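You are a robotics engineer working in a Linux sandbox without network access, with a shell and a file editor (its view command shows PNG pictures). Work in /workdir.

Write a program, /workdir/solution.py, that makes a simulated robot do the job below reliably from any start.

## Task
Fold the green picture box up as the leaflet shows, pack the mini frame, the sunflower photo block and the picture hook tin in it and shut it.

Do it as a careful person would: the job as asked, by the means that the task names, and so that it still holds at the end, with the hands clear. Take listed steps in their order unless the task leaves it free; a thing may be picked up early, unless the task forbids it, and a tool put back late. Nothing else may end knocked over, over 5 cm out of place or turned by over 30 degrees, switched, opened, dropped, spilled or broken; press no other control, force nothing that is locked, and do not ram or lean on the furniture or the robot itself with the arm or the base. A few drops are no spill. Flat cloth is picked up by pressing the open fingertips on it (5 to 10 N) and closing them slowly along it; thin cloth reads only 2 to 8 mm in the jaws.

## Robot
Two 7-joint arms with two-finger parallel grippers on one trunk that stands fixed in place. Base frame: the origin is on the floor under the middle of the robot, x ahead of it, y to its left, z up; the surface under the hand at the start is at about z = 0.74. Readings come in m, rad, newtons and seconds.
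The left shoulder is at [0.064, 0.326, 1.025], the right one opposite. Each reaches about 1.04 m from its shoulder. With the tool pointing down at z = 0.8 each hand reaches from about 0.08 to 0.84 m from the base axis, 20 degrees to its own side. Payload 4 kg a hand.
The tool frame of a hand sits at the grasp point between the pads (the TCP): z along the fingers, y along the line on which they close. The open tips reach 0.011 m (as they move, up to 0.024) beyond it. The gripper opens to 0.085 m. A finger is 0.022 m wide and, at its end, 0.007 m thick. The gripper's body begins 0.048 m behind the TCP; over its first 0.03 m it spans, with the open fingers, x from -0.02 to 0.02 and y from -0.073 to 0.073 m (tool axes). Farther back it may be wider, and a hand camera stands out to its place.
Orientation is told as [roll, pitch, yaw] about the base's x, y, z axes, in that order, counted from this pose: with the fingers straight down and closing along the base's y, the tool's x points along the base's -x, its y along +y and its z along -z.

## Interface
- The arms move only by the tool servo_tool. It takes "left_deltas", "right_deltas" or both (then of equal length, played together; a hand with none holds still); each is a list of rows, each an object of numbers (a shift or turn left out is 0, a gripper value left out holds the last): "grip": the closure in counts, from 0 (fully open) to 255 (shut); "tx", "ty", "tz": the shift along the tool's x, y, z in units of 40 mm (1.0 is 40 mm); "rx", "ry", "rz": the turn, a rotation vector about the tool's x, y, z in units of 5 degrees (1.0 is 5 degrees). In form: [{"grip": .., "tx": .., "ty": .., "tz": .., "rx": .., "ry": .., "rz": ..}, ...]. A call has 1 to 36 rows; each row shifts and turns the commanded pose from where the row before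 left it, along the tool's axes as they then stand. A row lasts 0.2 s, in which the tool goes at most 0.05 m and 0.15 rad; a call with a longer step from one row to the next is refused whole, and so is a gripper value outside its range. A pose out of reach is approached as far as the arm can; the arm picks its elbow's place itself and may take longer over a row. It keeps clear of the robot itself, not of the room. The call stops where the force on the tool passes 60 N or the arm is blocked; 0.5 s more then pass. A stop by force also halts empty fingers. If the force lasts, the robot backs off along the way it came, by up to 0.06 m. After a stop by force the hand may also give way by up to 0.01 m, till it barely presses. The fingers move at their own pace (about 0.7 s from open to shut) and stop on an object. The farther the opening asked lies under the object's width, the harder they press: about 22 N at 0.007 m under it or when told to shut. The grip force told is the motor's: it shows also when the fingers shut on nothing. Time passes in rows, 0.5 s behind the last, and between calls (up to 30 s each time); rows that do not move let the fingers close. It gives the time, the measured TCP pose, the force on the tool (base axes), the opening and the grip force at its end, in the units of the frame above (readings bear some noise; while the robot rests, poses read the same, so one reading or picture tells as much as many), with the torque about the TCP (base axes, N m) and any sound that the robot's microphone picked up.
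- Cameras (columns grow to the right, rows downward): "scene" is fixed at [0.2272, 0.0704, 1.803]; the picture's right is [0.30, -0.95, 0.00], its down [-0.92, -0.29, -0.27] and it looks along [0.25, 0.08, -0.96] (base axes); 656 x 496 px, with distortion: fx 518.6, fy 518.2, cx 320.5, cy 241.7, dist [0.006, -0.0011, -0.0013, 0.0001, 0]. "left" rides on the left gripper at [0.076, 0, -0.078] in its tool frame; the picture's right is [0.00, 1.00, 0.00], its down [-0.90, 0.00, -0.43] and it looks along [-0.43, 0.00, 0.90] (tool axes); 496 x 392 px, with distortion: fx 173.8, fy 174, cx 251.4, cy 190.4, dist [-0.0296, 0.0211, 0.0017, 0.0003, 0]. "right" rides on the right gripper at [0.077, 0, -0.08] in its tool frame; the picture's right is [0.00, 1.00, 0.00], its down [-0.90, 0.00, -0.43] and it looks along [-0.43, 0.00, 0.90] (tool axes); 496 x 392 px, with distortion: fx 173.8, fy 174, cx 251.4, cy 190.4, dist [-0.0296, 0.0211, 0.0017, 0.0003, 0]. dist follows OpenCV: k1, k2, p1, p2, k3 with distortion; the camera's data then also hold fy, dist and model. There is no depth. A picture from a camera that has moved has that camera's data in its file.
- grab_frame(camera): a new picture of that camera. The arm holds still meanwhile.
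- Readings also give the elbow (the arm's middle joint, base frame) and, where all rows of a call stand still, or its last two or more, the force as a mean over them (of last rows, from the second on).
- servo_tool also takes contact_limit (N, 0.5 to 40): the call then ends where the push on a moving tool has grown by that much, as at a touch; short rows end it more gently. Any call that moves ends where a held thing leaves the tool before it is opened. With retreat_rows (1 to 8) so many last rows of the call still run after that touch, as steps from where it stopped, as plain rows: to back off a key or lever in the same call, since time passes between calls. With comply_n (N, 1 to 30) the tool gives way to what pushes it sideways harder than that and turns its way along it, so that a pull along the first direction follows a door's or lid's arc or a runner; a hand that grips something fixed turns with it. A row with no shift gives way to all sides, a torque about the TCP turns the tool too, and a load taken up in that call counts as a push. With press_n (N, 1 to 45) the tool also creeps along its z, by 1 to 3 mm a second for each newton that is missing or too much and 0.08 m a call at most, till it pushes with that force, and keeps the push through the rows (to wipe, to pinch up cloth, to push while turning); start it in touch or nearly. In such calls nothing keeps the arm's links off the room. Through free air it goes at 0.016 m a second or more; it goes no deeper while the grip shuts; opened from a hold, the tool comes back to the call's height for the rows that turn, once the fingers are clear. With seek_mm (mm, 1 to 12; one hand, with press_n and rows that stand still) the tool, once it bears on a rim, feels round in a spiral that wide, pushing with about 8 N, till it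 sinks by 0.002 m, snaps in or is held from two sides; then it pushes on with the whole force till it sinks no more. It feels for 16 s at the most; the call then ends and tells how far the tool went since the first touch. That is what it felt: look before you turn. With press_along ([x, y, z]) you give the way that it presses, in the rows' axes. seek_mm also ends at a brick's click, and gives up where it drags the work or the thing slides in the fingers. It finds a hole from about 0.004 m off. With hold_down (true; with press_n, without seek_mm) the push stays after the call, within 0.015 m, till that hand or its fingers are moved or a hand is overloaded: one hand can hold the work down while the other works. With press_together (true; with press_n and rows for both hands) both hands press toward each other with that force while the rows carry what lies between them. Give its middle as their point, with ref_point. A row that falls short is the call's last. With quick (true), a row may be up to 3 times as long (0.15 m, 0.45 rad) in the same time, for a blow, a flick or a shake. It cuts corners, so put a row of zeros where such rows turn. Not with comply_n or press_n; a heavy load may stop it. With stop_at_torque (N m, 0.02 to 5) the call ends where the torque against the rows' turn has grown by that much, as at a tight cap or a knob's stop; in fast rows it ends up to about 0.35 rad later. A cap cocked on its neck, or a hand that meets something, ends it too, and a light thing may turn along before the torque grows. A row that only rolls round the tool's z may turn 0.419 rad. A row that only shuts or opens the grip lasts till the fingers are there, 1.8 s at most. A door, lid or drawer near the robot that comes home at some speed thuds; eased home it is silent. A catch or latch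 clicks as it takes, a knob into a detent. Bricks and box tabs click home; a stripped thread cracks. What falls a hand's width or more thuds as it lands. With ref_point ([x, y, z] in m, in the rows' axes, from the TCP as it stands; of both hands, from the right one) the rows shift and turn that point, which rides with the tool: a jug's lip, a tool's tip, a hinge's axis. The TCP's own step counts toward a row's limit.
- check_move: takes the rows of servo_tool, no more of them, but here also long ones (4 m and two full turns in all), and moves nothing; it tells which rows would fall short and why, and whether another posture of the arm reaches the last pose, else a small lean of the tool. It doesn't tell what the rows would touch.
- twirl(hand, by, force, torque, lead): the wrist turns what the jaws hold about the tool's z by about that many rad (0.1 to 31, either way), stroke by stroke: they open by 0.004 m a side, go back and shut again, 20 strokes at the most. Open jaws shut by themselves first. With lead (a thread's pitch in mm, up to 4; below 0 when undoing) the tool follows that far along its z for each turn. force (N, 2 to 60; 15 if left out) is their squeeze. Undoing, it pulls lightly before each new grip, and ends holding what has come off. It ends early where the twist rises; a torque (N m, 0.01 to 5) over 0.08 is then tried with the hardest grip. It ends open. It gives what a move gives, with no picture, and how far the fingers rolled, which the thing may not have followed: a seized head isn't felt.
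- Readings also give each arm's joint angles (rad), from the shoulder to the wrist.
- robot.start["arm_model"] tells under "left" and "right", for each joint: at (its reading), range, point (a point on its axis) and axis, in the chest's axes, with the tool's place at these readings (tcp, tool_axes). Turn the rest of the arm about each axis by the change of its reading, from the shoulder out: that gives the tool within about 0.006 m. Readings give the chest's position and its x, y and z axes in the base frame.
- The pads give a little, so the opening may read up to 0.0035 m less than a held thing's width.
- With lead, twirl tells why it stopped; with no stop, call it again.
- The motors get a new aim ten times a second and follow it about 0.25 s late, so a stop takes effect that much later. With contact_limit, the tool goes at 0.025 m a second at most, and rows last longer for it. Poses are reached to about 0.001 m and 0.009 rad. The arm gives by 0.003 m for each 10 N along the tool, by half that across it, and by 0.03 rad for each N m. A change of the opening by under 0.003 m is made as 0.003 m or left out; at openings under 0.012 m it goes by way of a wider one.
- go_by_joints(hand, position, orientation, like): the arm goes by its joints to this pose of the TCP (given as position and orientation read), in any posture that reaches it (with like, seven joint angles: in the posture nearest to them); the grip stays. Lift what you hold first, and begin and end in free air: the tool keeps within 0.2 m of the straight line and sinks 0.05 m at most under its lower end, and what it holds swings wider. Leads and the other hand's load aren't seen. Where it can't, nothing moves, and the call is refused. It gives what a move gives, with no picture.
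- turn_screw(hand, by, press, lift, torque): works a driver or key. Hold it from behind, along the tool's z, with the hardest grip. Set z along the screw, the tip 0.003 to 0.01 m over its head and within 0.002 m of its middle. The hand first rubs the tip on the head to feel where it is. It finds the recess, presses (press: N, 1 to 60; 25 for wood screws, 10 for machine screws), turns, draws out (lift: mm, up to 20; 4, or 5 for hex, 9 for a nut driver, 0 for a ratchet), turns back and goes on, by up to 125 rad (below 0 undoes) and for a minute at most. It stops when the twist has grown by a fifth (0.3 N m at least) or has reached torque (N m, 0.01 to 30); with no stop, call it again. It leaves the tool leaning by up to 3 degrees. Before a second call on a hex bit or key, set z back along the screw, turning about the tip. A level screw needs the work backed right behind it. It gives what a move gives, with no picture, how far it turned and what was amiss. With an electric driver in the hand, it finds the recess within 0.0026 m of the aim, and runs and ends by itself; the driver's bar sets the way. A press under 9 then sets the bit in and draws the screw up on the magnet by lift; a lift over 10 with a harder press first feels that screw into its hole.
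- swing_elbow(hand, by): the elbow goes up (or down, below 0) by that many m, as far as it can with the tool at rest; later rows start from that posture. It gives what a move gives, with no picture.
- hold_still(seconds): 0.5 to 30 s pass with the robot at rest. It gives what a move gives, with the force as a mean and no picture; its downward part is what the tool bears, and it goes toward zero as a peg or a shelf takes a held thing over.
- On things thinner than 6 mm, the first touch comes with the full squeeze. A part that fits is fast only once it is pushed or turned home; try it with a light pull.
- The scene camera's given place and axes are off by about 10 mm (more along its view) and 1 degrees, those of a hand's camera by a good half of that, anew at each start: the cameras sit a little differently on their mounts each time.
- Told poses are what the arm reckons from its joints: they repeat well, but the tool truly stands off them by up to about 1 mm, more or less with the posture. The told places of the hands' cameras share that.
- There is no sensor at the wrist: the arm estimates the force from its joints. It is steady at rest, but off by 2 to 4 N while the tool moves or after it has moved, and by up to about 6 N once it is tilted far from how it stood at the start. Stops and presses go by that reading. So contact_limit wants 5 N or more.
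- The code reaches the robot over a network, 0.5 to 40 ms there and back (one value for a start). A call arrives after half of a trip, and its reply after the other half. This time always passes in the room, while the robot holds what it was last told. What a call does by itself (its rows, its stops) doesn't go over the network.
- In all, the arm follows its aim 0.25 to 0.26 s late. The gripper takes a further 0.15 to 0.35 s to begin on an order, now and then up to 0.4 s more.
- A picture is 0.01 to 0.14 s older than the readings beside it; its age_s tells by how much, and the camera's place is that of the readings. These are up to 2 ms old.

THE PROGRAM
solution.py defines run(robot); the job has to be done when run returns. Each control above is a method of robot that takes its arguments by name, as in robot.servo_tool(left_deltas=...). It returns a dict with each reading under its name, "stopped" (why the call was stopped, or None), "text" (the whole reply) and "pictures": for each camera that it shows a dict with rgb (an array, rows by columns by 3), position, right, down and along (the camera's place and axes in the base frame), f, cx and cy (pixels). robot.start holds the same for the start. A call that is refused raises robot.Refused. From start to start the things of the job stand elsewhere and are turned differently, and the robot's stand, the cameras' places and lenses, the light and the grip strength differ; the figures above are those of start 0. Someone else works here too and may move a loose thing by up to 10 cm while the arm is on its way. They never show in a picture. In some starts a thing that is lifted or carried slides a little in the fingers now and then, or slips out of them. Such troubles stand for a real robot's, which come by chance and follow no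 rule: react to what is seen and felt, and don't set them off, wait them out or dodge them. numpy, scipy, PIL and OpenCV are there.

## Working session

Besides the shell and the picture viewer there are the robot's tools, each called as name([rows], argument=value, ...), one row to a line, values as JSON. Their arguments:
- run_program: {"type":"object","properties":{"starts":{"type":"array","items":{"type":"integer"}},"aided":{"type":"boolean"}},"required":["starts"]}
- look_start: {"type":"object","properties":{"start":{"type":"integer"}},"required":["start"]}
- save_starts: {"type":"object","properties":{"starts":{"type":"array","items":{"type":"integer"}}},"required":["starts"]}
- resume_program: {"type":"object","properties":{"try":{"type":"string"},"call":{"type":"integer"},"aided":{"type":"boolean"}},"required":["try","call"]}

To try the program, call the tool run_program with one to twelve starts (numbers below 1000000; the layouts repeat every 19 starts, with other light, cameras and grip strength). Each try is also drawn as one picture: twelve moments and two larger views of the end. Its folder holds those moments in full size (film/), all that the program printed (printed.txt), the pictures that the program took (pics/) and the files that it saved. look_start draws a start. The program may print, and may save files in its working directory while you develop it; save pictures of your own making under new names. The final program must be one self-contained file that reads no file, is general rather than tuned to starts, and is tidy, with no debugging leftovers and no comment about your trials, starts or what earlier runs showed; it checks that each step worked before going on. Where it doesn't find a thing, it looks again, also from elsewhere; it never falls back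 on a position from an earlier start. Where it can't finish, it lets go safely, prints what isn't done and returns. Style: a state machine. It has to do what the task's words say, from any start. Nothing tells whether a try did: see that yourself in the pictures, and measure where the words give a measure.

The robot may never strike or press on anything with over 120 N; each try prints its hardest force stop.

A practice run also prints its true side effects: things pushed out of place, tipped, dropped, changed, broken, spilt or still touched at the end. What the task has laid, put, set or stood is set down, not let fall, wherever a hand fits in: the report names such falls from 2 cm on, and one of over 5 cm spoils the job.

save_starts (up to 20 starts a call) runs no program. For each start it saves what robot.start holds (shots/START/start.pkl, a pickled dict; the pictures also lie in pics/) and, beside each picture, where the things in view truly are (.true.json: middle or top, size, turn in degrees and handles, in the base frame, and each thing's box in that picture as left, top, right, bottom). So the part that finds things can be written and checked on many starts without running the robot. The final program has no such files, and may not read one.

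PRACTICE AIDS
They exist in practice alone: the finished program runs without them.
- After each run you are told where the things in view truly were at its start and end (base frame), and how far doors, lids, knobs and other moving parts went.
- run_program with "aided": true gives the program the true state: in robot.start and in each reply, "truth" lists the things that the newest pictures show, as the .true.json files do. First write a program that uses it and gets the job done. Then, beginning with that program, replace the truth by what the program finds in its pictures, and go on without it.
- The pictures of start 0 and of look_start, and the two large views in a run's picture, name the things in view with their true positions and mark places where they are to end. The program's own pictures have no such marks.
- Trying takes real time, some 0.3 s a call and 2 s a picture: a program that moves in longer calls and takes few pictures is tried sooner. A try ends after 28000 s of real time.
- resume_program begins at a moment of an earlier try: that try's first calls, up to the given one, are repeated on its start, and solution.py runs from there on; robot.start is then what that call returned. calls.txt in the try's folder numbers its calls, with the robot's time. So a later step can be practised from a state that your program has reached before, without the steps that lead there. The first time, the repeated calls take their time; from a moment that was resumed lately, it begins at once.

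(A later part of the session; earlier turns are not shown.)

View /workdir/tmp/rect.png

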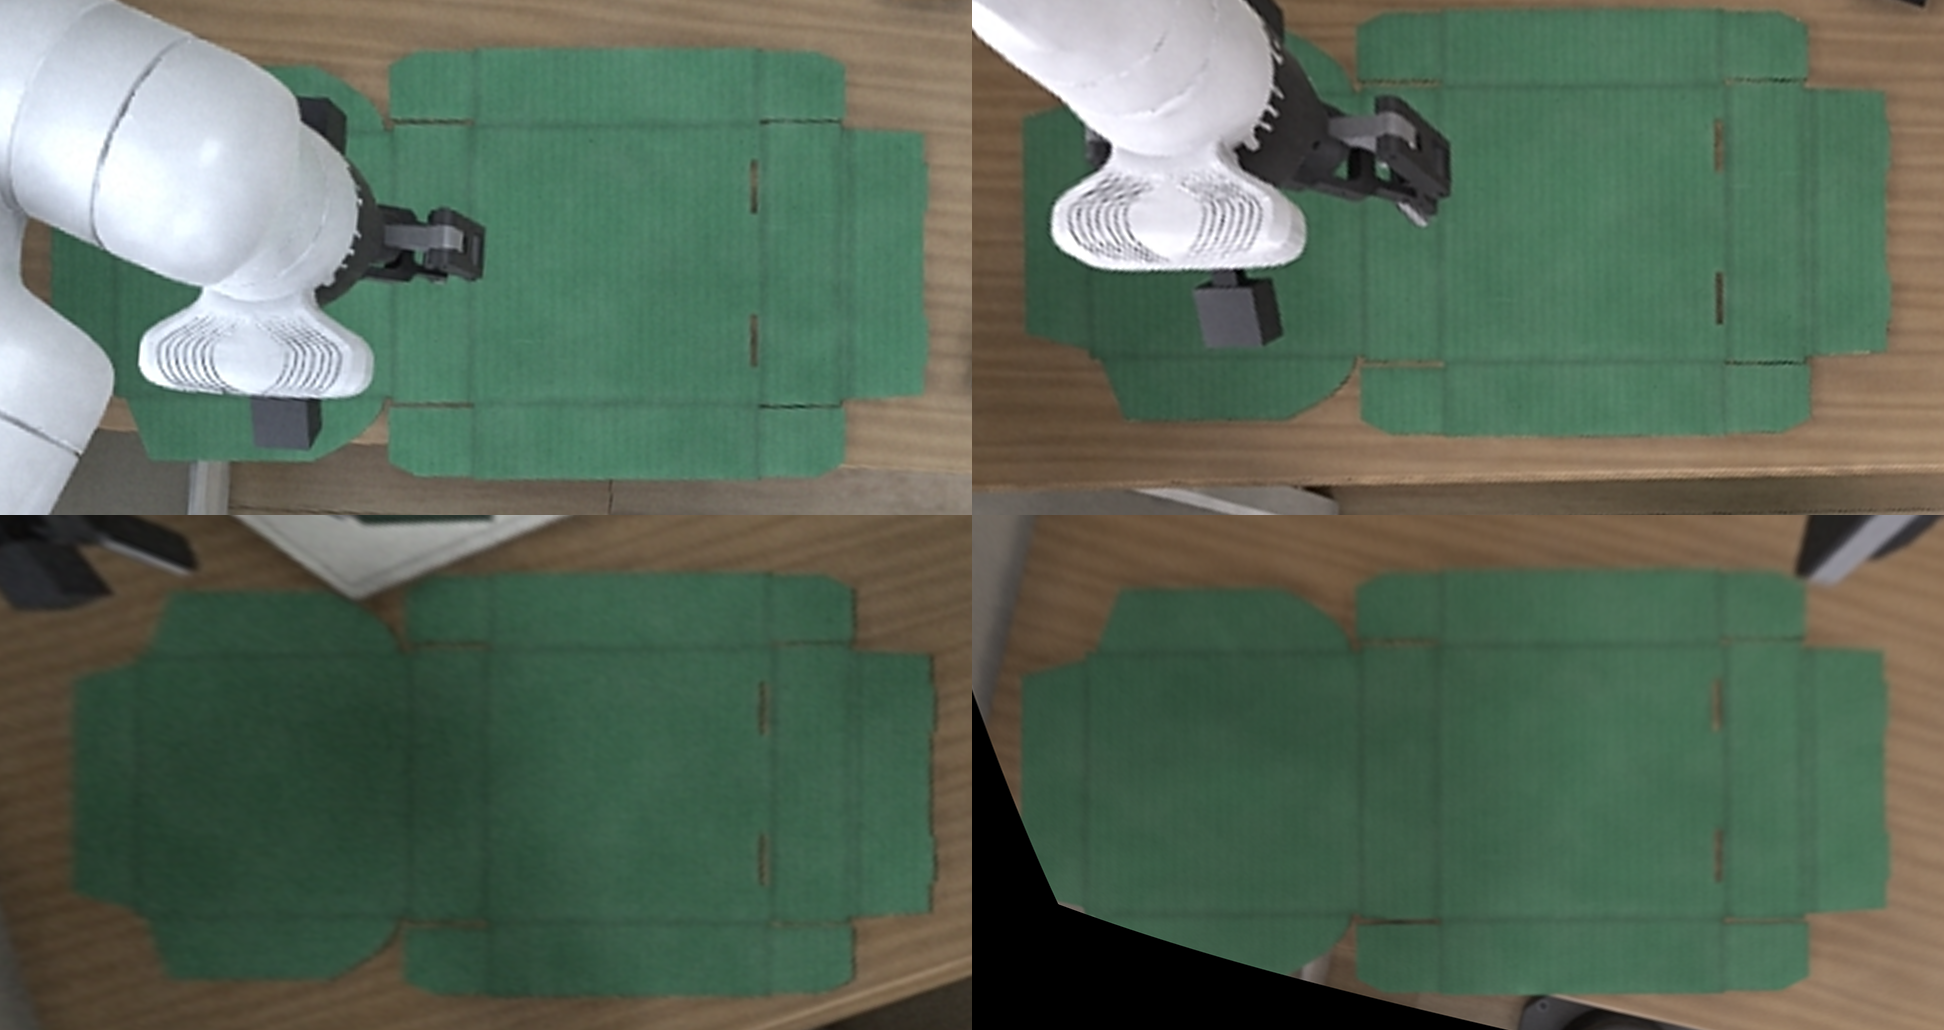

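```bash
mkdir -p /workdir/dev && cd /workdir && cat > dev/lib.py <<'E'
import numpy as np, cv2, pickle, time
from scipy.spatial.transform import Rotation as Rot
np.set_printoptions(precision=4, suppress=True, linewidth=200)
R0 = np.diag([-1.0, 1.0, -1.0])
def rx(a): return Rot.from_euler('x', a, degrees=True).as_matrix()
def ry(a): return Rot.from_euler('y', a, degrees=True).as_matrix()
def rz(a): return Rot.from_euler('z', a, degrees=True).as_matrix()
def V(*a): return np.array(a, float)
def tip_reach(gap): return 0.011 + np.sqrt(0.0575**2 - (gap/2 - 0.0057)**2) - 0.044

class Rig:
    def __init__(s, robot):
        s.r = robot; s.last = robot.start; s.truth = {}
        s.cmd = {h: s.meas(h) for h in ('left', 'right')}
        s.note(robot.start)
    def note(s, rep):
        for t in rep.get('truth', []) or []:
            s.truth[t['name'].replace('green picture box', 'box').replace('box ', '')] = t
    def meas(s, h):
        return np.array(s.last[h+'_position']), Rot.from_euler('xyz', s.last[h+'_orientation']).as_matrix() @ R0
    def rows(s, h, poses):
        p, R = s.cmd[h]; out = []
        for q in poses:
            d = R.T @ (q[0]-p) / 0.04; w = np.degrees(Rot.from_matrix(R.T @ q[1]).as_rotvec())/5
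            row = dict(zip(('tx','ty','tz','rx','ry','rz'), map(float, (*d, *w))))
            if len(q) > 2 and q[2] is not None: row['grip'] = float(q[2])
            out.append(row); p, R = q[0], q[1]
        return out
    def play(s, paths, **kw):
        n = max(len(p) for p in paths.values())
        paths = {h: list(p) + [p[-1]]*(n-len(p)) for h, p in paths.items()}
        for i in range(0, n, 36):
            args = {h+'_deltas': s.rows(h, p[i:i+36]) for h, p in paths.items()}
            s.last = s.r.servo_tool(**args, **kw); s.note(s.last)
            for h, p in paths.items(): s.cmd[h] = p[i:i+36][-1][:2]
            if s.last['stopped'] or 'press_n' in kw or 'comply_n' in kw:
                for h in paths: s.cmd[h] = s.meas(h)
            if s.last['stopped']:
                print('   stopped:', s.last['stopped']); break
        return s.last
    def line(s, a, b, step=0.04, turn=0.13, grip=None):
        w = Rot.from_matrix(a[1].T @ b[1]).as_rotvec()
        n = int(max(1, np.ceil(np.linalg.norm(b[0]-a[0])/step), np.ceil(np.linalg.norm(w)/turn)))
        return [(a[0] + (b[0]-a[0])*k/n, a[1] @ Rot.from_rotvec(w*k/n).as_matrix(), grip) for k in range(1, n+1)]
    def through(s, h, way, step=0.04, turn=0.13):
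        out = []; a = s.cmd[h]
        for b in way:
            out += s.line(a, b, step, turn, b[2] if len(b) > 2 else None); a = b
        return out
    def go(s, step=0.04, turn=0.13, left=None, right=None, **kw):
        return s.play({h: s.through(h, w, step, turn) for h, w in (('left', left), ('right', right)) if w}, **kw)
    def pic(s, cam):
        rep = s.r.grab_frame(camera=cam); s.note(rep); return rep['pictures'][cam]
    def say(s, tag, h):
        p, R = s.meas(h); c = s.cmd[h]
        print(f"{tag} t={s.last['t']:.1f} {h} p={p} err={(p-c[0])*1000} rerr={np.degrees(Rot.from_matrix(R@c[1].T).as_rotvec()).round(1)} F={s.last[h+'_force']} M={s.last[h+'_moment']} gap={s.last[h+'_finger_gap']}")
E
cat > dev/e1.py <<'E'
def run(robot):
    import os, sys
    print(os.getcwd(), sys.version)
    g = Rig(robot)
    print(robot.start.keys())
    t0=time.time()
    r = g.go(left=[(V(0.66,0.25,0.97), ry(-35)@R0)], right=[(V(0.40,-0.2,1.0),R0,255)])
    print(time.time()-t0, r['text'], r.keys(), r['pictures'].keys(), len(r.get('truth',[])))
    g.pic('left')
    for y in (0.33,0.2,0.08):
        g.go(left=[(V(0.76,y,0.93), ry(-30)@R0)]); g.say('look','left'); g.pic('left')
    g.go(left=[(V(0.55,0.3,1.0), R0)])
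    t0=time.time(); r=robot.grab_frame(camera='scene'); print(time.time()-t0, r['text'], r.keys(), r['truth'])
    r=robot.check_move(left_deltas=[dict(tx=-20)]); print(r)
    r=robot.check_move(left_deltas=[dict(rz=18),dict(rz=18),dict(rz=18)]); print(r)
    for c in (0,50,100,150,200,220,230,240,255):
        g.go(right=[(*g.cmd['right'],c)]); print(c,g.last['t'],g.last['right_finger_gap'],g.last['right_finger_force'])
    g.go(right=[(V(0.57,-0.08,0.785),R0)]); g.say('above','right')
    r=g.go(right=[(V(0.57,-0.08,0.755),R0)],step=0.002,contact_limit=6); g.say('touch','right'); print(r['text'])
    r=robot.servo_tool(right_deltas=[dict(tz=0)]*3); print(r['text'])
    for k in range(6):
        g.last=robot.servo_tool(right_deltas=[dict(tz=-0.025)]+[dict(tz=0)]*2); g.say('up','right')
    g.pic('right')
E
cat > mk.sh <<'E'
#!/bin/bash
cd /workdir; cat dev/lib.py "$@" > solution.py; python3 -m py_compile solution.py; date
E
chmod +x mk.sh; ./mk.sh dev/e1.py
```

```text
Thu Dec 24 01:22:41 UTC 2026
```

run_program(starts=[0], aided=true)

```text
start 0: the program ran to its end; ended at 35 s after 31 calls; force stops 0; side effects: none; picture: runs/002_start0/film.png
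truly, at the start (base frame, m): green picture box middle [0.552, 0.218, 0.741], turned -10.0 degrees; mini frame middle [0.479, -0.131, 0.748], turned -62.0 degrees; green picture box inside top [0.553, 0.22, 0.743], turned -10.0 degrees; sunflower photo block middle [0.664, -0.159, 0.748], turned -14.0 degrees; picture hook tin middle [0.409, -0.04, 0.748], turned -66.0 degrees; green picture box left side middle [0.431, 0.24, 0.741], turned to 0.0 degrees (shut 90.0, open 0.0); green picture box left back ear middle [0.454, 0.366, 0.741], turned to 0.0 degrees (shut 90.0, open 0.0); green picture box back wall middle [0.575, 0.344, 0.741], turned to -0.0 degrees (shut 90.0, open 0.0); green picture box left front ear middle [0.408, 0.115, 0.741], turned to -0.0 degrees (shut 90.0, open 0.0); green picture box front wall middle [0.529, 0.092, 0.741], turned to -0.0 degrees (shut 90.0, open 0.0); green picture box wall top middle [0.524, 0.062, 0.741], turned to -0.0 degrees (shut 90.0, open 0.0); green picture box right side middle [0.673, 0.196, 0.741], turned to 0.0 degrees (shut 90.0, open 0.0); green picture box left lid wing middle [0.487, 0.489, 0.741], turned to 0.0 degrees (shut 90.0, open 0.0); green picture box inner wall middle [0.518, 0.033, 0.741], turned to 0.0 degrees (shut 90.0, open 0.0); green picture box right back ear middle [0.696, 0.321, 0.741], turned to 0.0 degrees (shut 90.0, open 0.0); green picture box lid middle [0.598, 0.465, 0.741], turned to 0.0 degrees (shut 90.0, open 0.0)
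truly, at the end (base frame, m): green picture box middle [0.552, 0.218, 0.741], turned -10.0 degrees; mini frame middle [0.479, -0.131, 0.748], turned -62.0 degrees; green picture box inside top [0.553, 0.22, 0.743], turned -10.0 degrees; sunflower photo block middle [0.664, -0.159, 0.748], turned -14.0 degrees; picture hook tin middle [0.409, -0.04, 0.748], turned -66.0 degrees; green picture box inner wall middle [0.518, 0.033, 0.741], turned to 0.0 degrees (shut 90.0, open 0.0); green picture box wall top middle [0.524, 0.062, 0.741], turned to -0.0 degrees (shut 90.0, open 0.0); green picture box right front ear middle [0.65, 0.07, 0.741], turned to -0.0 degrees (shut 90.0, open 0.0); green picture box front wall middle [0.529, 0.092, 0.741], turned to -0.0 degrees (shut 90.0, open 0.0); green picture box left front ear middle [0.408, 0.115, 0.741], turned to -0.0 degrees (shut 90.0, open 0.0); green picture box back wall middle [0.575, 0.344, 0.741], turned to -0.0 degrees (shut 90.0, open 0.0); green picture box left back ear middle [0.454, 0.366, 0.741], turned to 0.0 degrees (shut 90.0, open 0.0); green picture box left side middle [0.431, 0.24, 0.741], turned to 0.0 degrees (shut 90.0, open 0.0); green picture box right side middle [0.673, 0.196, 0.741], turned to 0.0 degrees (shut 90.0, open 0.0); mantel clock middle [0.7, -0.345, 0.809], turned -90.0 degrees; green picture box right back ear middle [0.696, 0.321, 0.741], turned to 0.0 degrees (shut 90.0, open 0.0)
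truly, parts that move: green picture box left side turns from 90 (shut) to 0 (open) degrees: 0 at the start, 0 to 0 on the way, 0 at the end; green picture box left back ear turns from 90 (shut) to 0 (open) degrees: 0 at the start, 0 to 0 on the way, 0 at the end; green picture box back wall turns from 90 (shut) to 0 (open) degrees: -0 at the start, -0 to -0 on the way, -0 at the end; green picture box left front ear turns from 90 (shut) to 0 (open) degrees: -0 at the start, -0 to -0 on the way, -0 at the end; green picture box front wall turns from 90 (shut) to 0 (open) degrees: -0 at the start, -0 to -0 on the way, -0 at the end; green picture box wall top turns from 90 (shut) to 0 (open) degrees: -0 at the start, -0 to -0 on the way, -0 at the end; green picture box right side turns from 90 (shut) to 0 (open) degrees: 0 at the start, 0 to 0 on the way, 0 at the end; green picture box left lid wing turns from 90 (shut) to 0 (open) degrees: 0 at the start, 0 to 0 on the way, 0 at the end
0.2993, 0.9995]
left_orientation: [0.002, -0.002, -0.002]
left_force: [0.6, 0.9, 1.4]
left_moment: [-0.19, -0.07, -0.09]
left_finger_gap: 0.085
left_finger_force: 0.1
left_joint angles: [2.489, -0.976, 1.524, 1.426, 0.986, 1.689, 2.32]
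left_elbow: [0.3409, 0.53, 1.2662]
right_position: [0.5697, -0.0805, 0.7639]
right_orientation: [0.0, 0.002, 0.0]
right_force: [1.3, 0.9, 1.3]
right_moment: [-0.06, 0.17, 0.13]
right_finger_gap: 0.0
right_finger_force: 17.8
right_joint angles: [0.26, 0.953, -0.363, 1.374, 0.384, 0.887, 2.414]
right_elbow: [0.392, -0.248, 1.271]
right joints allow a turn about the tool's z of: [6.283, -1.047]
chest position: [0.0001, 0.0001, 1.0248]
chest axes: [[1.0, 0.0, 0.0], [0.0, 1.0, 0.0], [0.0, 0.0, 1.0]]
stopped in row 15 (right hand): the force on the tool changed by as much as was asked; the commanded pose now lies on the row's line, as far along as the tool got
t: 28.3
left_position: [0.5502, 0.2993, 0.9995]
left_orientation: [0.002, -0.002, -0.002]
left_force: [0.6, 0.8, 1.4]
left_mean force: [0.52, 0.79, 1.38]
left_moment: [-0.17, -0.06, -0.1]
left_finger_gap: 0.085
left_finger_force: 0.0
left_joint angles: [2.489, -0.976, 1.524, 1.426, 0.986, 1.689, 2.32]
left_elbow: [0.3409, 0.53, 1.2662]
right_position: [0.5698, -0.0804, 0.7639]
right_orientation: [0.0, 0.0, 0.0]
right_force: [0.7, 0.7, 3.5]
right_mean force: [1.02, 0.93, 1.83]
right_moment: [-0.08, 0.14, 0.12]
right_finger_gap: 0.0
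right_finger_force: 17.9
right_joint angles: [0.26, 0.953, -0.363, 1.374, 0.384, 0.885, 2.412]
right_elbow: [0.3909, -0.2482, 1.271]
right joints allow a turn about the tool's z of: [6.283, -1.047]
chest position: [-0.0, 0.0001, 1.0248]
chest axes: [[1.0, 0.0, 0.0001], [0.0, 1.0, 0.0], [-0.0001, 0.0, 1.0]]
up t=29.4 right p=[ 0.5697 -0.0805  0.7639] err=[0. 0. 0.] rerr=[0. 0. 0.] F=[1.3, 0.9, 1.6] M=[-0.08, 0.16, 0.12] gap=0.0
up t=30.5 right p=[ 0.5697 -0.0805  0.765 ] err=[0.  0.  1.1] rerr=[0. 0. 0.] F=[0.6, 0.9, 0.2] M=[-0.1, 0.08, 0.08] gap=0.0
up t=31.6 right p=[ 0.5697 -0.0803  0.7662] err=[0.  0.2 2.3] rerr=[0. 0. 0.] F=[0.7, 0.1, 0.9] M=[0.05, 0.1, 0.06] gap=0.0
up t=32.8 right p=[ 0.5696 -0.0803  0.7671] err=[-0.1  0.2  3.2] rerr=[0. 0. 0.] F=[0.5, -0.1, 0.8] M=[0.03, 0.07, 0.03] gap=0.0
up t=33.9 right p=[ 0.5695 -0.0803  0.7681] err=[-0.2  0.2  4.2] rerr=[0. 0. 0.] F=[0.7, 0.2, -0.1] M=[0.01, 0.13, -0.03] gap=0.0
up t=35.0 right p=[ 0.5697 -0.0802  0.7691] err=[0.  0.3 5.2] rerr=[0. 0. 0.] F=[1.5, 0.7, 1.1] M=[-0.05, 0.26, 0.0] gap=0.0
```

```bash
cd /workdir; ls -R runs/002_start0 | head -60; head -c 12000 runs/002_start0/printed.txt | grep -v -E '^(left|right|chest)_? ?[a-z_ ]*:' | cut -c1-900; cat runs/002_start0/calls.txt | head -8 | cut -c1-200
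```

```text
runs/002_start0:
calls.txt
film
film.png
pics
printed.txt
solution.py

runs/002_start0/film:
00_0s.png
01_6s.png
02_6s.png
03_9s.png
04_15s.png
05_15s.png
06_23s.png
07_23s.png
08_28s.png
09_34s.png
10_34s.png
11_35s.png

runs/002_start0/pics:
000_left.json
000_left.png
000_right.json
000_right.png
000_scene.json
000_scene.png
002_left.json
002_left.png
004_left.json
004_left.png
006_left.json
006_left.png
009_left.json
009_left.png
011_scene.json
011_scene.png
036_right.json
036_right.png
/workdir/runs/002_start0 3.13.15 (main, Aug  5 2026, 12:25:43) [GCC 15.3.0]
dict_keys(['stopped', 'text', 't', 'left_position', 'left_orientation', 'left_force', 'left_moment', 'left_finger_gap', 'left_finger_force', 'left_joint angles', 'left_elbow', 'right_position', 'right_orientation', 'right_force', 'right_moment', 'right_finger_gap', 'right_finger_force', 'right_joint angles', 'right_elbow', 'chest position', 'chest axes', 'truth', 'pictures', 'arm_model'])
2.0904366970062256 t: 1.8
left joints allow a turn about the tool's z of: [1.047, -5.585]
right joints allow a turn about the tool's z of: [5.934, -1.571]
look t=3.1 left p=[0.7602 0.3296 0.9294] err=[ 0.2 -0.4 -0.6] rerr=[-0.3 -0.  -0.2] F=[-2.0, 0.0, 0.1] M=[-0.25, -0.29, 0.07] gap=0.085
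look t=4.5 left p=[0.7609 0.2006 0.9301] err=[0.9 0.6 0.1] rerr=[0.3 0.  0.1] F=[-0.6, -1.9, 0.2] M=[0.19, -0.18, 0.21] gap=0.085
look t=6.4 left p=[0.7603 0.0814 0.9302] err=[0.3 1.4 0.2] rerr=[ 0.1  0.  -0. ] F=[-1.7, 0.1, 1.0] M=[-0.2, -0.21, -0.04] gap=0.085
1.2227661609649658 taken dict_keys(['stopped', 'text', 'taken', 'truth', 'pictures']) [{'name': 'green picture box', 'centre': [0.552, 0.218, 0.741], 'size': [0.193, 0.203, 0.003], 'yaw': -10.0, 'tilt': 0, 'foot_top_z': [0.74, 0.743]}, {'name': 'mini frame', 'centre': [0.479, -0.131, 0.748], 'size': [0.054, 0.076, 0.016], 'yaw': -62.0, 'tilt': 0, 'foot_top_z': [0.74, 0.756]}, {'name': 'green picture box inside', 'top': [0.553, 0.22, 0.743], 'size': [0.166, 0.166], 'yaw': -10.0}, {'name': 'sunflower photo block', 'centre': [0.664, -0.159, 0.748], 'size': [0.052, 0.072, 0.016], 'yaw': -14.0, 'tilt': 0, 'foot_top_z': [0.74, 0.756]}, {'name': 'picture hook tin', 'centre': [0.409, -0.04, 0.748], 'size': [0.051, 0.051, 0.016], 'yaw': -66.0, 'tilt': 0, 'foot_top_z': [0.74, 0.756]}, {'name': 'green picture box back wall', 'centre': [0.575, 0.344, 0.741], 'moves': 'turns', 'axis': [0.98, -0.18, 0
{'stopped': None, 'text': 'left hand would fall short: row 1 (row 1: joint 1 at its end (1 is at the shoulder); short by 0.615 m and 0.0 rad; no clear posture reaches the last pose from here)', 'left hand would fall short': 'row 1 (row 1: joint 1 at its end (1 is at the shoulder); short by 0.615 m and 0.0 rad; no clear posture reaches the last pose from here)', 'truth': [{'name': 'green picture box', 'centre': [0.552, 0.218, 0.741], 'size': [0.193, 0.203, 0.003], 'yaw': -10.0, 'tilt': 0, 'foot_top_z': [0.74, 0.743]}, {'name': 'mini frame', 'centre': [0.479, -0.131, 0.748], 'size': [0.054, 0.076, 0.016], 'yaw': -62.0, 'tilt': 0, 'foot_top_z':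 [0.74, 0.756]}, {'name': 'green picture box inside', 'top': [0.553, 0.22, 0.743], 'size': [0.166, 0.166], 'yaw': -10.0}, {'name': 'sunflower photo block', 'centre': [0.664, -0.159, 0.748], 'size': [0.052, 0.072, 0.016], 'yaw': -14.0, 'tilt': 0, 'foot
{'stopped': None, 'text': 'left hand would fall short: row 1, 2, 3 (row 1: joint 6, 7 at its end (1 is at the shoulder); short by 0.001 m and 0.646 rad; another posture of the arm reaches the last pose)', 'left hand would fall short': 'row 1, 2, 3 (row 1: joint 6, 7 at its end (1 is at the shoulder); short by 0.001 m and 0.646 rad; another posture of the arm reaches the last pose)', 'truth': [{'name': 'green picture box', 'centre': [0.552, 0.218, 0.741], 'size': [0.193, 0.203, 0.003], 'yaw': -10.0, 'tilt': 0, 'foot_top_z': [0.74, 0.743]}, {'name': 'mini frame', 'centre': [0.479, -0.131, 0.748], 'size': [0.054, 0.076, 0.016], 'yaw': -62.0, 'tilt': 0, 'foot_top_z': [0.74, 0.756]}, {'name': 'green picture box inside', 'top': [0.553, 0.22, 0.743], 'size': [0.166, 0.166], 'yaw': -10.0}, {'name': 'sunflower photo block', 'centre': [0.664, -0.159, 0.748], 'size': [0.052, 0.072, 0.016], 'yaw': -
1 1.8 s servo_tool
2 1.8 s grab_frame
3 3.1 s servo_tool
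4 3.1 s grab_frame
5 4.5 s servo_tool
6 4.5 s grab_frame
7 6.4 s servo_tool
8 6.4 s grab_frame
```

View /workdir/runs/002_start0/film.png

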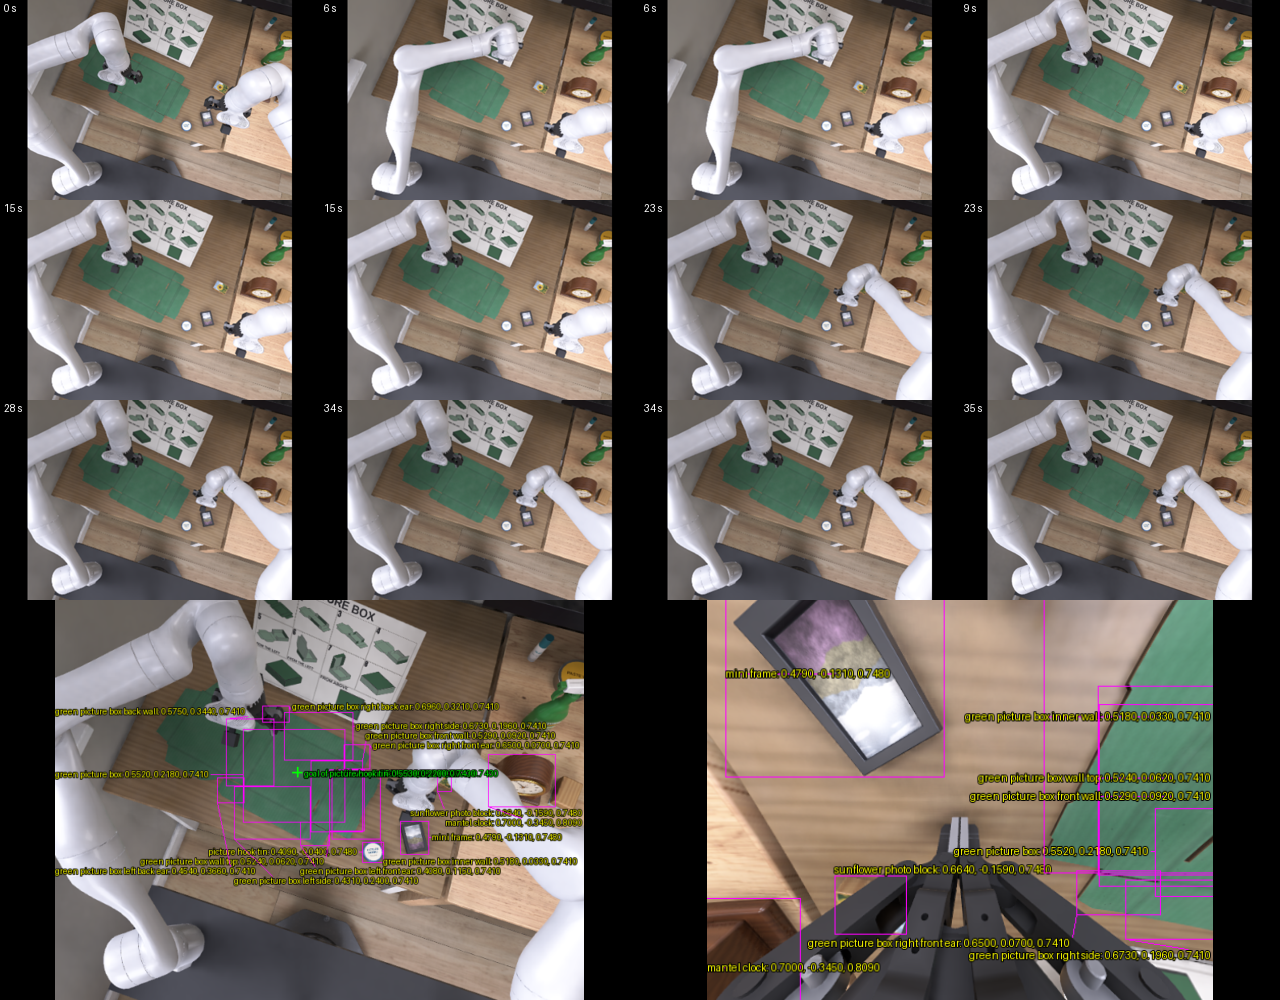

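```bash
cd /workdir && grep -E '^[0-9]+ [0-9.]+ ' runs/002_start0/printed.txt; grep -E 'touch|stopped' runs/002_start0/printed.txt | cut -c1-250 | tail -3; python3 -c "
from PIL import Image
W=Image.new('RGB',(496*4,392*4))
for j,n in enumerate(['002','004','006','009']):
    W.paste(Image.open(f'runs/002_start0/pics/{n}_left.png').rotate(180).resize((992,784),Image.LANCZOS),((j%2)*992,(j//2)*784))
W.resize((1488,1176)).save('tmp/a.png')"; grep -h -o '{"name": "green picture box leaflet[^}]*}' shots/*/pics/*.true.json
```

```text
0 10.9 0.085 0.1
50 12.0 0.0686 0.0
100 13.1 0.0519 0.0
150 14.2 0.0347 0.1
200 15.4 0.0179 0.0
220 16.5 0.0121 0.1
230 17.7 0.0082 0.1
240 18.9 0.0055 0.1
255 20.1 0.0 18.0
   stopped: stopped in row 15 (right hand): the force on the tool changed by as much as was asked; the commanded pose now lies on the row's line, as far along as the tool got
touch t=26.4 right p=[ 0.5697 -0.0805  0.7639] err=[0. 0. 0.] rerr=[0. 0. 0.] F=[1.3, 0.9, 1.3] M=[-0.06, 0.17, 0.13] gap=0.0
stopped in row 15 (right hand): the force on the tool changed by as much as was asked; the commanded pose now lies on the row's line, as far along as the tool got
{"name": "green picture box leaflet", "centre": [0.829, 0.242, 0.873], "size": [0.42, 0.193, 0.265], "yaw": -88.0, "tilt": 0, "foot_top_z": [0.74, 1.005], "box": [-19, 219, 271, 420]}
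{"name": "green picture box leaflet", "centre": [0.829, 0.242, 0.873], "size": [0.42, 0.193, 0.265], "yaw": -88.0, "tilt": 0, "foot_top_z": [0.74, 1.005], "box": [284, 240, 553, 428]}
{"name": "green picture box leaflet", "centre": [0.829, 0.242, 0.873], "size": [0.42, 0.193, 0.265], "yaw": -88.0, "tilt": 0, "foot_top_z": [0.74, 1.005], "box": [286, -18, 523, 169]}
{"name": "green picture box leaflet", "centre": [0.736, 0.175, 0.873], "size": [0.42, 0.193, 0.265], "yaw": -86.0, "tilt": 0, "foot_top_z": [0.74, 1.005], "box": [68, 212, 398, 404]}
{"name": "green picture box leaflet", "centre": [0.736, 0.175, 0.873], "size": [0.42, 0.193, 0.265], "yaw": -86.0, "tilt": 0, "foot_top_z": [0.74, 1.005], "box": [334, 221, 553, 428]}
{"name": "green picture box leaflet", "centre": [0.736, 0.175, 0.873], "size": [0.42, 0.193, 0.265], "yaw": -86.0, "tilt": 0, "foot_top_z": [0.74, 1.005], "box": [299, 55, 494, 272]}
```

View /workdir/tmp/a.png

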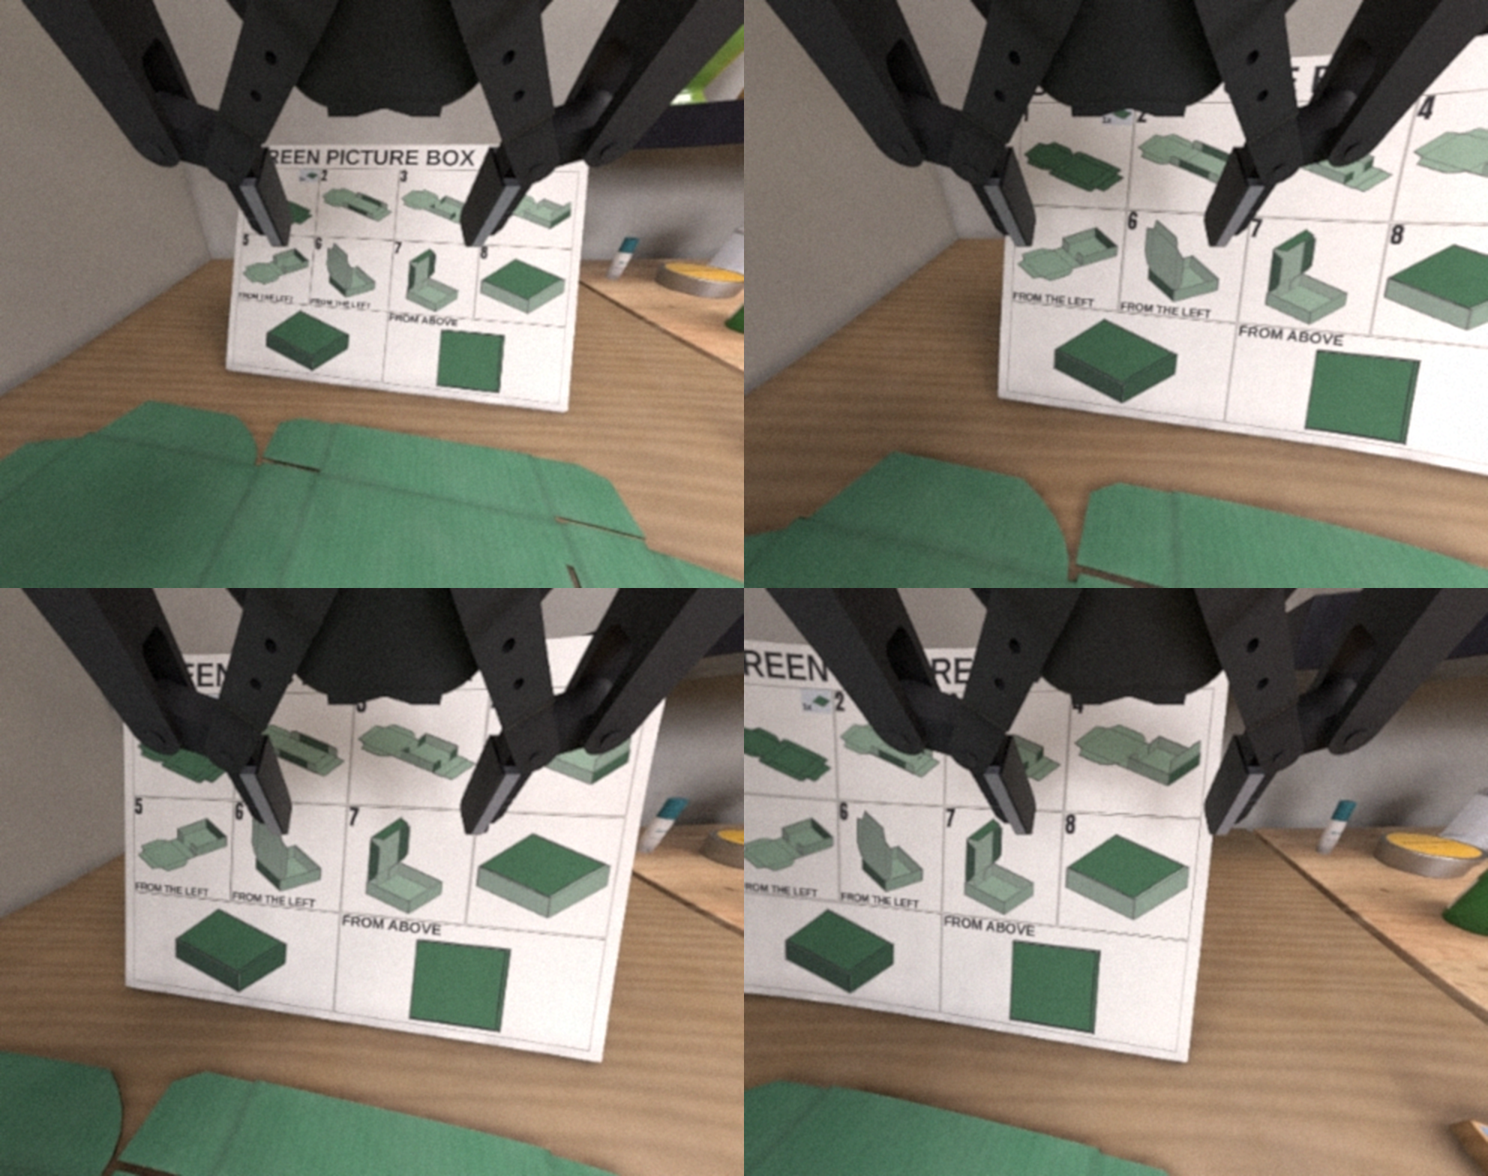

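```bash
cd /workdir && cat >> dev/lib.py <<'E'

TABLE = 0.74
def counts(gap): return float(np.clip(255*(1-gap/0.085), 0, 255))
class Box:
    def __init__(s, x, y, yaw): s.o = V(x, y, TABLE); s.R = rz(yaw); s.yaw = yaw
    def pose(s, pt, Rb, gap=0.0, ref=(0, 0, 0)):
        """tool pose so that the point ref (tool axes, from the middle of the tips) is at pt (box frame)"""
        R = s.R @ Rb
        return (s.o + s.R @ V(*pt) - R @ (V(*ref) + V(0, 0, tip_reach(gap))), R, counts(gap))
    def tip(s, g, h, ref=(0,0,0)):
        p, R = g.meas(h)
        return s.R.T @ (p + R @ (V(*ref)+V(0, 0, tip_reach(g.last[h+'_finger_gap']))) - s.o)
def down(cam):
    """fingers down, camera toward azimuth cam"""
    return rz(cam-180) @ R0
def truebox(g):
    T = g.truth; b = T['box']; c = np.array(b['centre']); ys = []
    for n, a in (('left side',180),('right side',0),('front wall',-90),('back wall',90)):
        if n in T and T[n].get('_t') == b.get('_t'):
            d = np.array(T[n]['pivot'])-c; ys.append((np.degrees(np.arctan2(d[1], d[0]))-a-b['yaw']+180) % 360-180)
    return Box(c[0], c[1], b['yaw']+np.clip(np.mean(ys+[0]),-.5,.5))
SH = {'left side':'Ls','right side':'Rs','left front ear':'LF','right front ear':'RF','left back ear':'LB','right back ear':'RB','front wall':'fw','wall top':'wt','inner wall':'iw','back wall':'bw','lid':'lid','left lid wing':'Lw','right lid wing':'Rw','lid flap':'fl'}
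def _note(s, rep):
    s.nn = getattr(s,'nn',0)+1
    for t in rep.get('truth', []) or []:
        t = dict(t); t['_t'] = s.nn
        s.truth[t['name'].replace('green picture box', 'box').replace('box ', '')] = t
Rig.note = _note
def st(g, tag, hands='', B=None):
    T = g.truth; o = f"{tag:10s} t={g.last['t']:.0f} "
    if 'box' in T and T['box']['_t'] == g.nn: o += f"box={T['box']['centre']},{T['box']['yaw']:.0f},{T['box']['tilt']} "
    o += ' '.join(f"{k}={T[n]['now']:.0f}" for n, k in SH.items() if n in T and T[n]['_t'] == g.nn and abs(T[n]['now'])>0.5)
    for h in ('left','right'):
        if h[0] in hands:
            F = np.array(g.last[h+'_force']); e = (g.meas(h)[0]-g.cmd[h][0])*1000
            if B: F = B.R.T@F; e = B.R.T@e
            o += f" | {h[0]} F={F.round(1)} e={e.round(1)} g={g.last[h+'_finger_gap']*1000:.1f}"
    print(o)
E
cat > dev/e2.py <<'E'
def run(robot):
    g = Rig(robot); B = truebox(g); print(B.o,B.yaw)
    RL = rx(-25)@down(90)
    RR = ry(-8)@down(-90)      # tool y = -x_b
    print(RR)
    G=0.085; ref=(0,G/2,0)
    g.go(left=[B.pose((0,0.08,0.05),RL)])
    g.go(right=[B.pose((-0.158,-0.05,0.12),RR,G,ref),B.pose((-0.158,-0.05,0.02),RR,G,ref)])
    g.pic('scene'); st(g,'above','lr',B)
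    g.go(step=0.01,left=[B.pose((0,0.08,-0.003),RL)],right=[B.pose((-0.158,-0.05,0.0013),RR,G,ref)]); st(g,'down','lr',B)
    g.pic('right')
    for x in np.arange(-0.154,-0.1475,0.001):
        g.go(right=[B.pose((x,-0.05,0.0013),RR,G,ref)]); st(g,f'x{x:.3f}','lr',B)
        if (B.R.T@g.last['right_force'])[0]<-6: break
    r=-x-0.0965
    for a in (3,6,10,15,20,30,40,50):
        g.go(step=0.003,right=[B.pose((-0.0965-r*np.cos(np.radians(a)),-0.05,0.0013+r*np.sin(np.radians(a))),RR,G,ref)]); st(g,f'a{a}','lr',B)
    g.pic('right'); g.pic('scene')
    for x in (-0.12,-0.10,-0.09,-0.08,-0.07):
        g.go(step=0.005,right=[B.pose((x,-0.05,0.03),RR,G,ref)]); st(g,f'push{x}','lr',B)
        g.go(step=0.01,right=[B.pose((-0.155,-0.05,0.03),RR,G,ref)]); st(g,f'back','lr',B)
        g.pic('scene'); st(g,'pic')
    for k in range(3):
        g.last=robot.hold_still(seconds=5); g.note(g.last); st(g,'wait')
    g.pic('right')
E
./mk.sh dev/e2.py
```

```text
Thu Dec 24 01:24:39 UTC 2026
```

run_program(starts=[0], aided=true)

```text
start 0: the program ran to its end; ended at 63 s after 41 calls; force stops 0; side effects: none; picture: runs/003_start0/film.png
truly, at the start (base frame, m): green picture box middle [0.552, 0.218, 0.741], turned -10.0 degrees; mini frame middle [0.479, -0.131, 0.748], turned -62.0 degrees; green picture box inside top [0.553, 0.22, 0.743], turned -10.0 degrees; sunflower photo block middle [0.664, -0.159, 0.748], turned -14.0 degrees; picture hook tin middle [0.409, -0.04, 0.748], turned -66.0 degrees; green picture box left side middle [0.431, 0.24, 0.741], turned to 0.0 degrees (shut 90.0, open 0.0); green picture box left back ear middle [0.454, 0.366, 0.741], turned to 0.0 degrees (shut 90.0, open 0.0); green picture box back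 wall middle [0.575, 0.344, 0.741], turned to -0.0 degrees (shut 90.0, open 0.0); green picture box left front ear middle [0.408, 0.115, 0.741], turned to -0.0 degrees (shut 90.0, open 0.0); green picture box front wall middle [0.529, 0.092, 0.741], turned to -0.0 degrees (shut 90.0, open 0.0); green picture box wall top middle [0.524, 0.062, 0.741], turned to -0.0 degrees (shut 90.0, open 0.0); green picture box right side middle [0.673, 0.196, 0.741], turned to 0.0 degrees (shut 90.0, open 0.0); green picture box left lid wing middle [0.487, 0.489, 0.741], turned to 0.0 degrees (shut 90.0, open 0.0); green picture box inner wall middle [0.518, 0.033, 0.741], turned to 0.0 degrees (shut 90.0, open 0.0); green picture box right back ear middle [0.696, 0.321, 0.741], turned to 0.0 degrees (shut 90.0, open 0.0); green picture box lid middle [0.598, 0.465, 0.741], turned to 0.0 degrees (shut 90.0, open 0.0)
truly, at the end (base frame, m): green picture box middle [0.552, 0.218, 0.741], turned -10.0 degrees; mini frame middle [0.479, -0.131, 0.748], turned -62.0 degrees; green picture box inside top [0.553, 0.22, 0.743], turned -10.0 degrees; sunflower photo block middle [0.664, -0.159, 0.748], turned -14.0 degrees; picture hook tin middle [0.409, -0.04, 0.748], turned -66.0 degrees; green picture box left side middle [0.431, 0.24, 0.741], turned to -0.0 degrees (shut 90.0, open 0.0); green picture box left front ear middle [0.408, 0.115, 0.741], turned to 0.0 degrees (shut 90.0, open 0.0); green picture box back wall middle [0.576, 0.344, 0.741], turned to 0.0 degrees (shut 90.0, open 0.0); green picture box front wall middle [0.529, 0.092, 0.741], turned to -0.0 degrees (shut 90.0, open 0.0); green picture box left back ear middle [0.454, 0.366, 0.741], turned to 0.0 degrees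 (shut 90.0, open 0.0); green picture box wall top middle [0.524, 0.062, 0.741], turned to 0.0 degrees (shut 90.0, open 0.0); green picture box inner wall middle [0.518, 0.033, 0.741], turned to 0.0 degrees (shut 90.0, open 0.0); green picture box right back ear middle [0.696, 0.321, 0.741], turned to 0.0 degrees (shut 90.0, open 0.0); green picture box right side middle [0.674, 0.196, 0.741], turned to -0.0 degrees (shut 90.0, open 0.0); green picture box lid middle [0.598, 0.465, 0.741], turned to -0.0 degrees (shut 90.0, open 0.0); green picture box left lid wing middle [0.487, 0.489, 0.741], turned to 0.0 degrees (shut 90.0, open 0.0)
truly, parts that move: green picture box left side turns from 90 (shut) to 0 (open) degrees: 0 at the start, 0 to 0 on the way, -0 at the end; green picture box left back ear turns from 90 (shut) to 0 (open) degrees: 0 at the start, 0 to 0 on the way, 0 at the end; green picture box back wall turns from 90 (shut) to 0 (open) degrees: -0 at the start, -0 to -0 on the way, 0 at the end; green picture box left front ear turns from 90 (shut) to 0 (open) degrees: -0 at the start, -0 to -0 on the way, 0 at the end; green picture box front wall turns from 90 (shut) to 0 (open) degrees: -0 at the start, -0 to -0 on the way, -0 at the end; green picture box wall top turns from 90 (shut) to 0 (open) degrees: -0 at the start, -0 to -0 on the way, 0 at the end; green picture box right side turns from 90 (shut) to 0 (open) degrees: 0 at the start, 0 to 0 on the way, -0 at the end; green picture box left lid wing turns from 90 (shut) to 0 (open) degrees: 0 at the start, 0 to 0 on the way, 0 at the end
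 F=[-0.1 -0.1  0.4] e=[ 1.2 -0.3 -0.4] g=85.0
a20        t=18 box=[0.552, 0.218, 0.741],-10,0  | l F=[-0.2 -0.8 -1.4] e=[-43.5 -23.8 111.3] g=0.0 | r F=[ 0.5 -0.9 -0.3] e=[ 0.7 -0.3  0.4] g=85.0
a30        t=19 box=[0.552, 0.218, 0.741],-10,0  | l F=[-0.1 -0.9 -1.4] e=[-43.5 -23.9 111.3] g=0.0 | r F=[0.3 0.2 0. ] e=[ 0.9 -0.5  0.3] g=85.0
a40        t=20 box=[0.552, 0.218, 0.741],-10,0  | l F=[-0.2 -0.8 -1.4] e=[-43.5 -23.9 111.3] g=0.0 | r F=[0.8 0.3 0.9] e=[1.  0.3 0. ] g=85.0
a50        t=22 box=[0.552, 0.218, 0.741],-10,0  | l F=[-0.1 -0.8 -1.5] e=[-43.5 -23.9 111.3] g=0.0 | r F=[ 0.5 -0.   0.6] e=[0.9 0.3 0.3] g=85.0
push-0.12  t=23 box=[0.552, 0.218, 0.741],-10,0  | l F=[-0.1 -0.9 -1.3] e=[-43.5 -23.9 111.3] g=0.0 | r F=[ 1.  -0.1  0.2] e=[ 0.3 -0.3 -0.8] g=85.0
back       t=24 box=[0.552, 0.218, 0.741],-10,0  | l F=[-0.  -0.9 -1.4] e=[-43.5 -23.9 111.3] g=0.0 | r F=[ 1.5 -0.   0.3] e=[ 0.7 -0.1 -0.5] g=85.0
pic        t=24 box=[0.552, 0.218, 0.741],-10,0 
push-0.1   t=27 box=[0.552, 0.218, 0.741],-10,0  | l F=[-0.1 -0.8 -1.4] e=[-43.5 -23.9 111.2] g=0.0 | r F=[ 0.2 -0.4  0.4] e=[ 0.1  0.1 -0.3] g=85.0
back       t=29 box=[0.552, 0.218, 0.741],-10,0  | l F=[-0.2 -1.  -1.4] e=[-43.4 -24.  111.2] g=0.0 | r F=[ 1.1  0.4 -0.2] e=[-0.3  0.2  0.3] g=85.0
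pic        t=29 box=[0.552, 0.218, 0.741],-10,0 
push-0.09  t=32 box=[0.552, 0.218, 0.741],-10,0  | l F=[-0.7 -0.6 -1.5] e=[-43.1 -23.8 110.9] g=0.0 | r F=[0.7 0.5 0.4] e=[0.4 0.  0.8] g=85.0
back       t=34 box=[0.552, 0.218, 0.741],-10,0  | l F=[-0.7 -0.6 -1.5] e=[-43.1 -23.8 110.9] g=0.0 | r F=[ 0.2  1.1 -0.4] e=[-0.  -0.4  0.6] g=85.0
pic        t=34 box=[0.552, 0.218, 0.741],-10,0 
push-0.08  t=38 box=[0.552, 0.218, 0.741],-10,0  | l F=[-0.6 -0.6 -1.6] e=[-43.1 -23.9 110.9] g=0.0 | r F=[-0.3  0.4 -0.1] e=[-4.5 -1.2  0. ] g=85.0
back       t=40 box=[0.552, 0.218, 0.741],-10,0  | l F=[-0.7 -0.7 -1.5] e=[-43.1 -23.9 110.8] g=0.0 | r F=[0.5 1.2 0.6] e=[-4.8 -0.5 -0.4] g=85.0
pic        t=40 box=[0.552, 0.218, 0.741],-10,0 
push-0.07  t=44 box=[0.552, 0.218, 0.741],-10,0  | l F=[-0.8 -0.9 -1.5] e=[-43.1 -24.  110.8] g=0.0 | r F=[ 0.3 -0.   0.1] e=[-8.7 -2.4 -1.1] g=85.0
back       t=46 box=[0.552, 0.218, 0.741],-10,0  | l F=[-0.6 -0.7 -1.4] e=[-43.1 -24.1 110.8] g=0.0 | r F=[0.3 0.9 0. ] e=[-9.7 -1.2 -1.8] g=85.0
pic        t=46 box=[0.552, 0.218, 0.741],-10,0 
wait       t=52 box=[0.552, 0.218, 0.741],-10,0 
wait       t=58 box=[0.552, 0.218, 0.741],-10,0 
wait       t=63 box=[0.552, 0.218, 0.741],-10,0
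```

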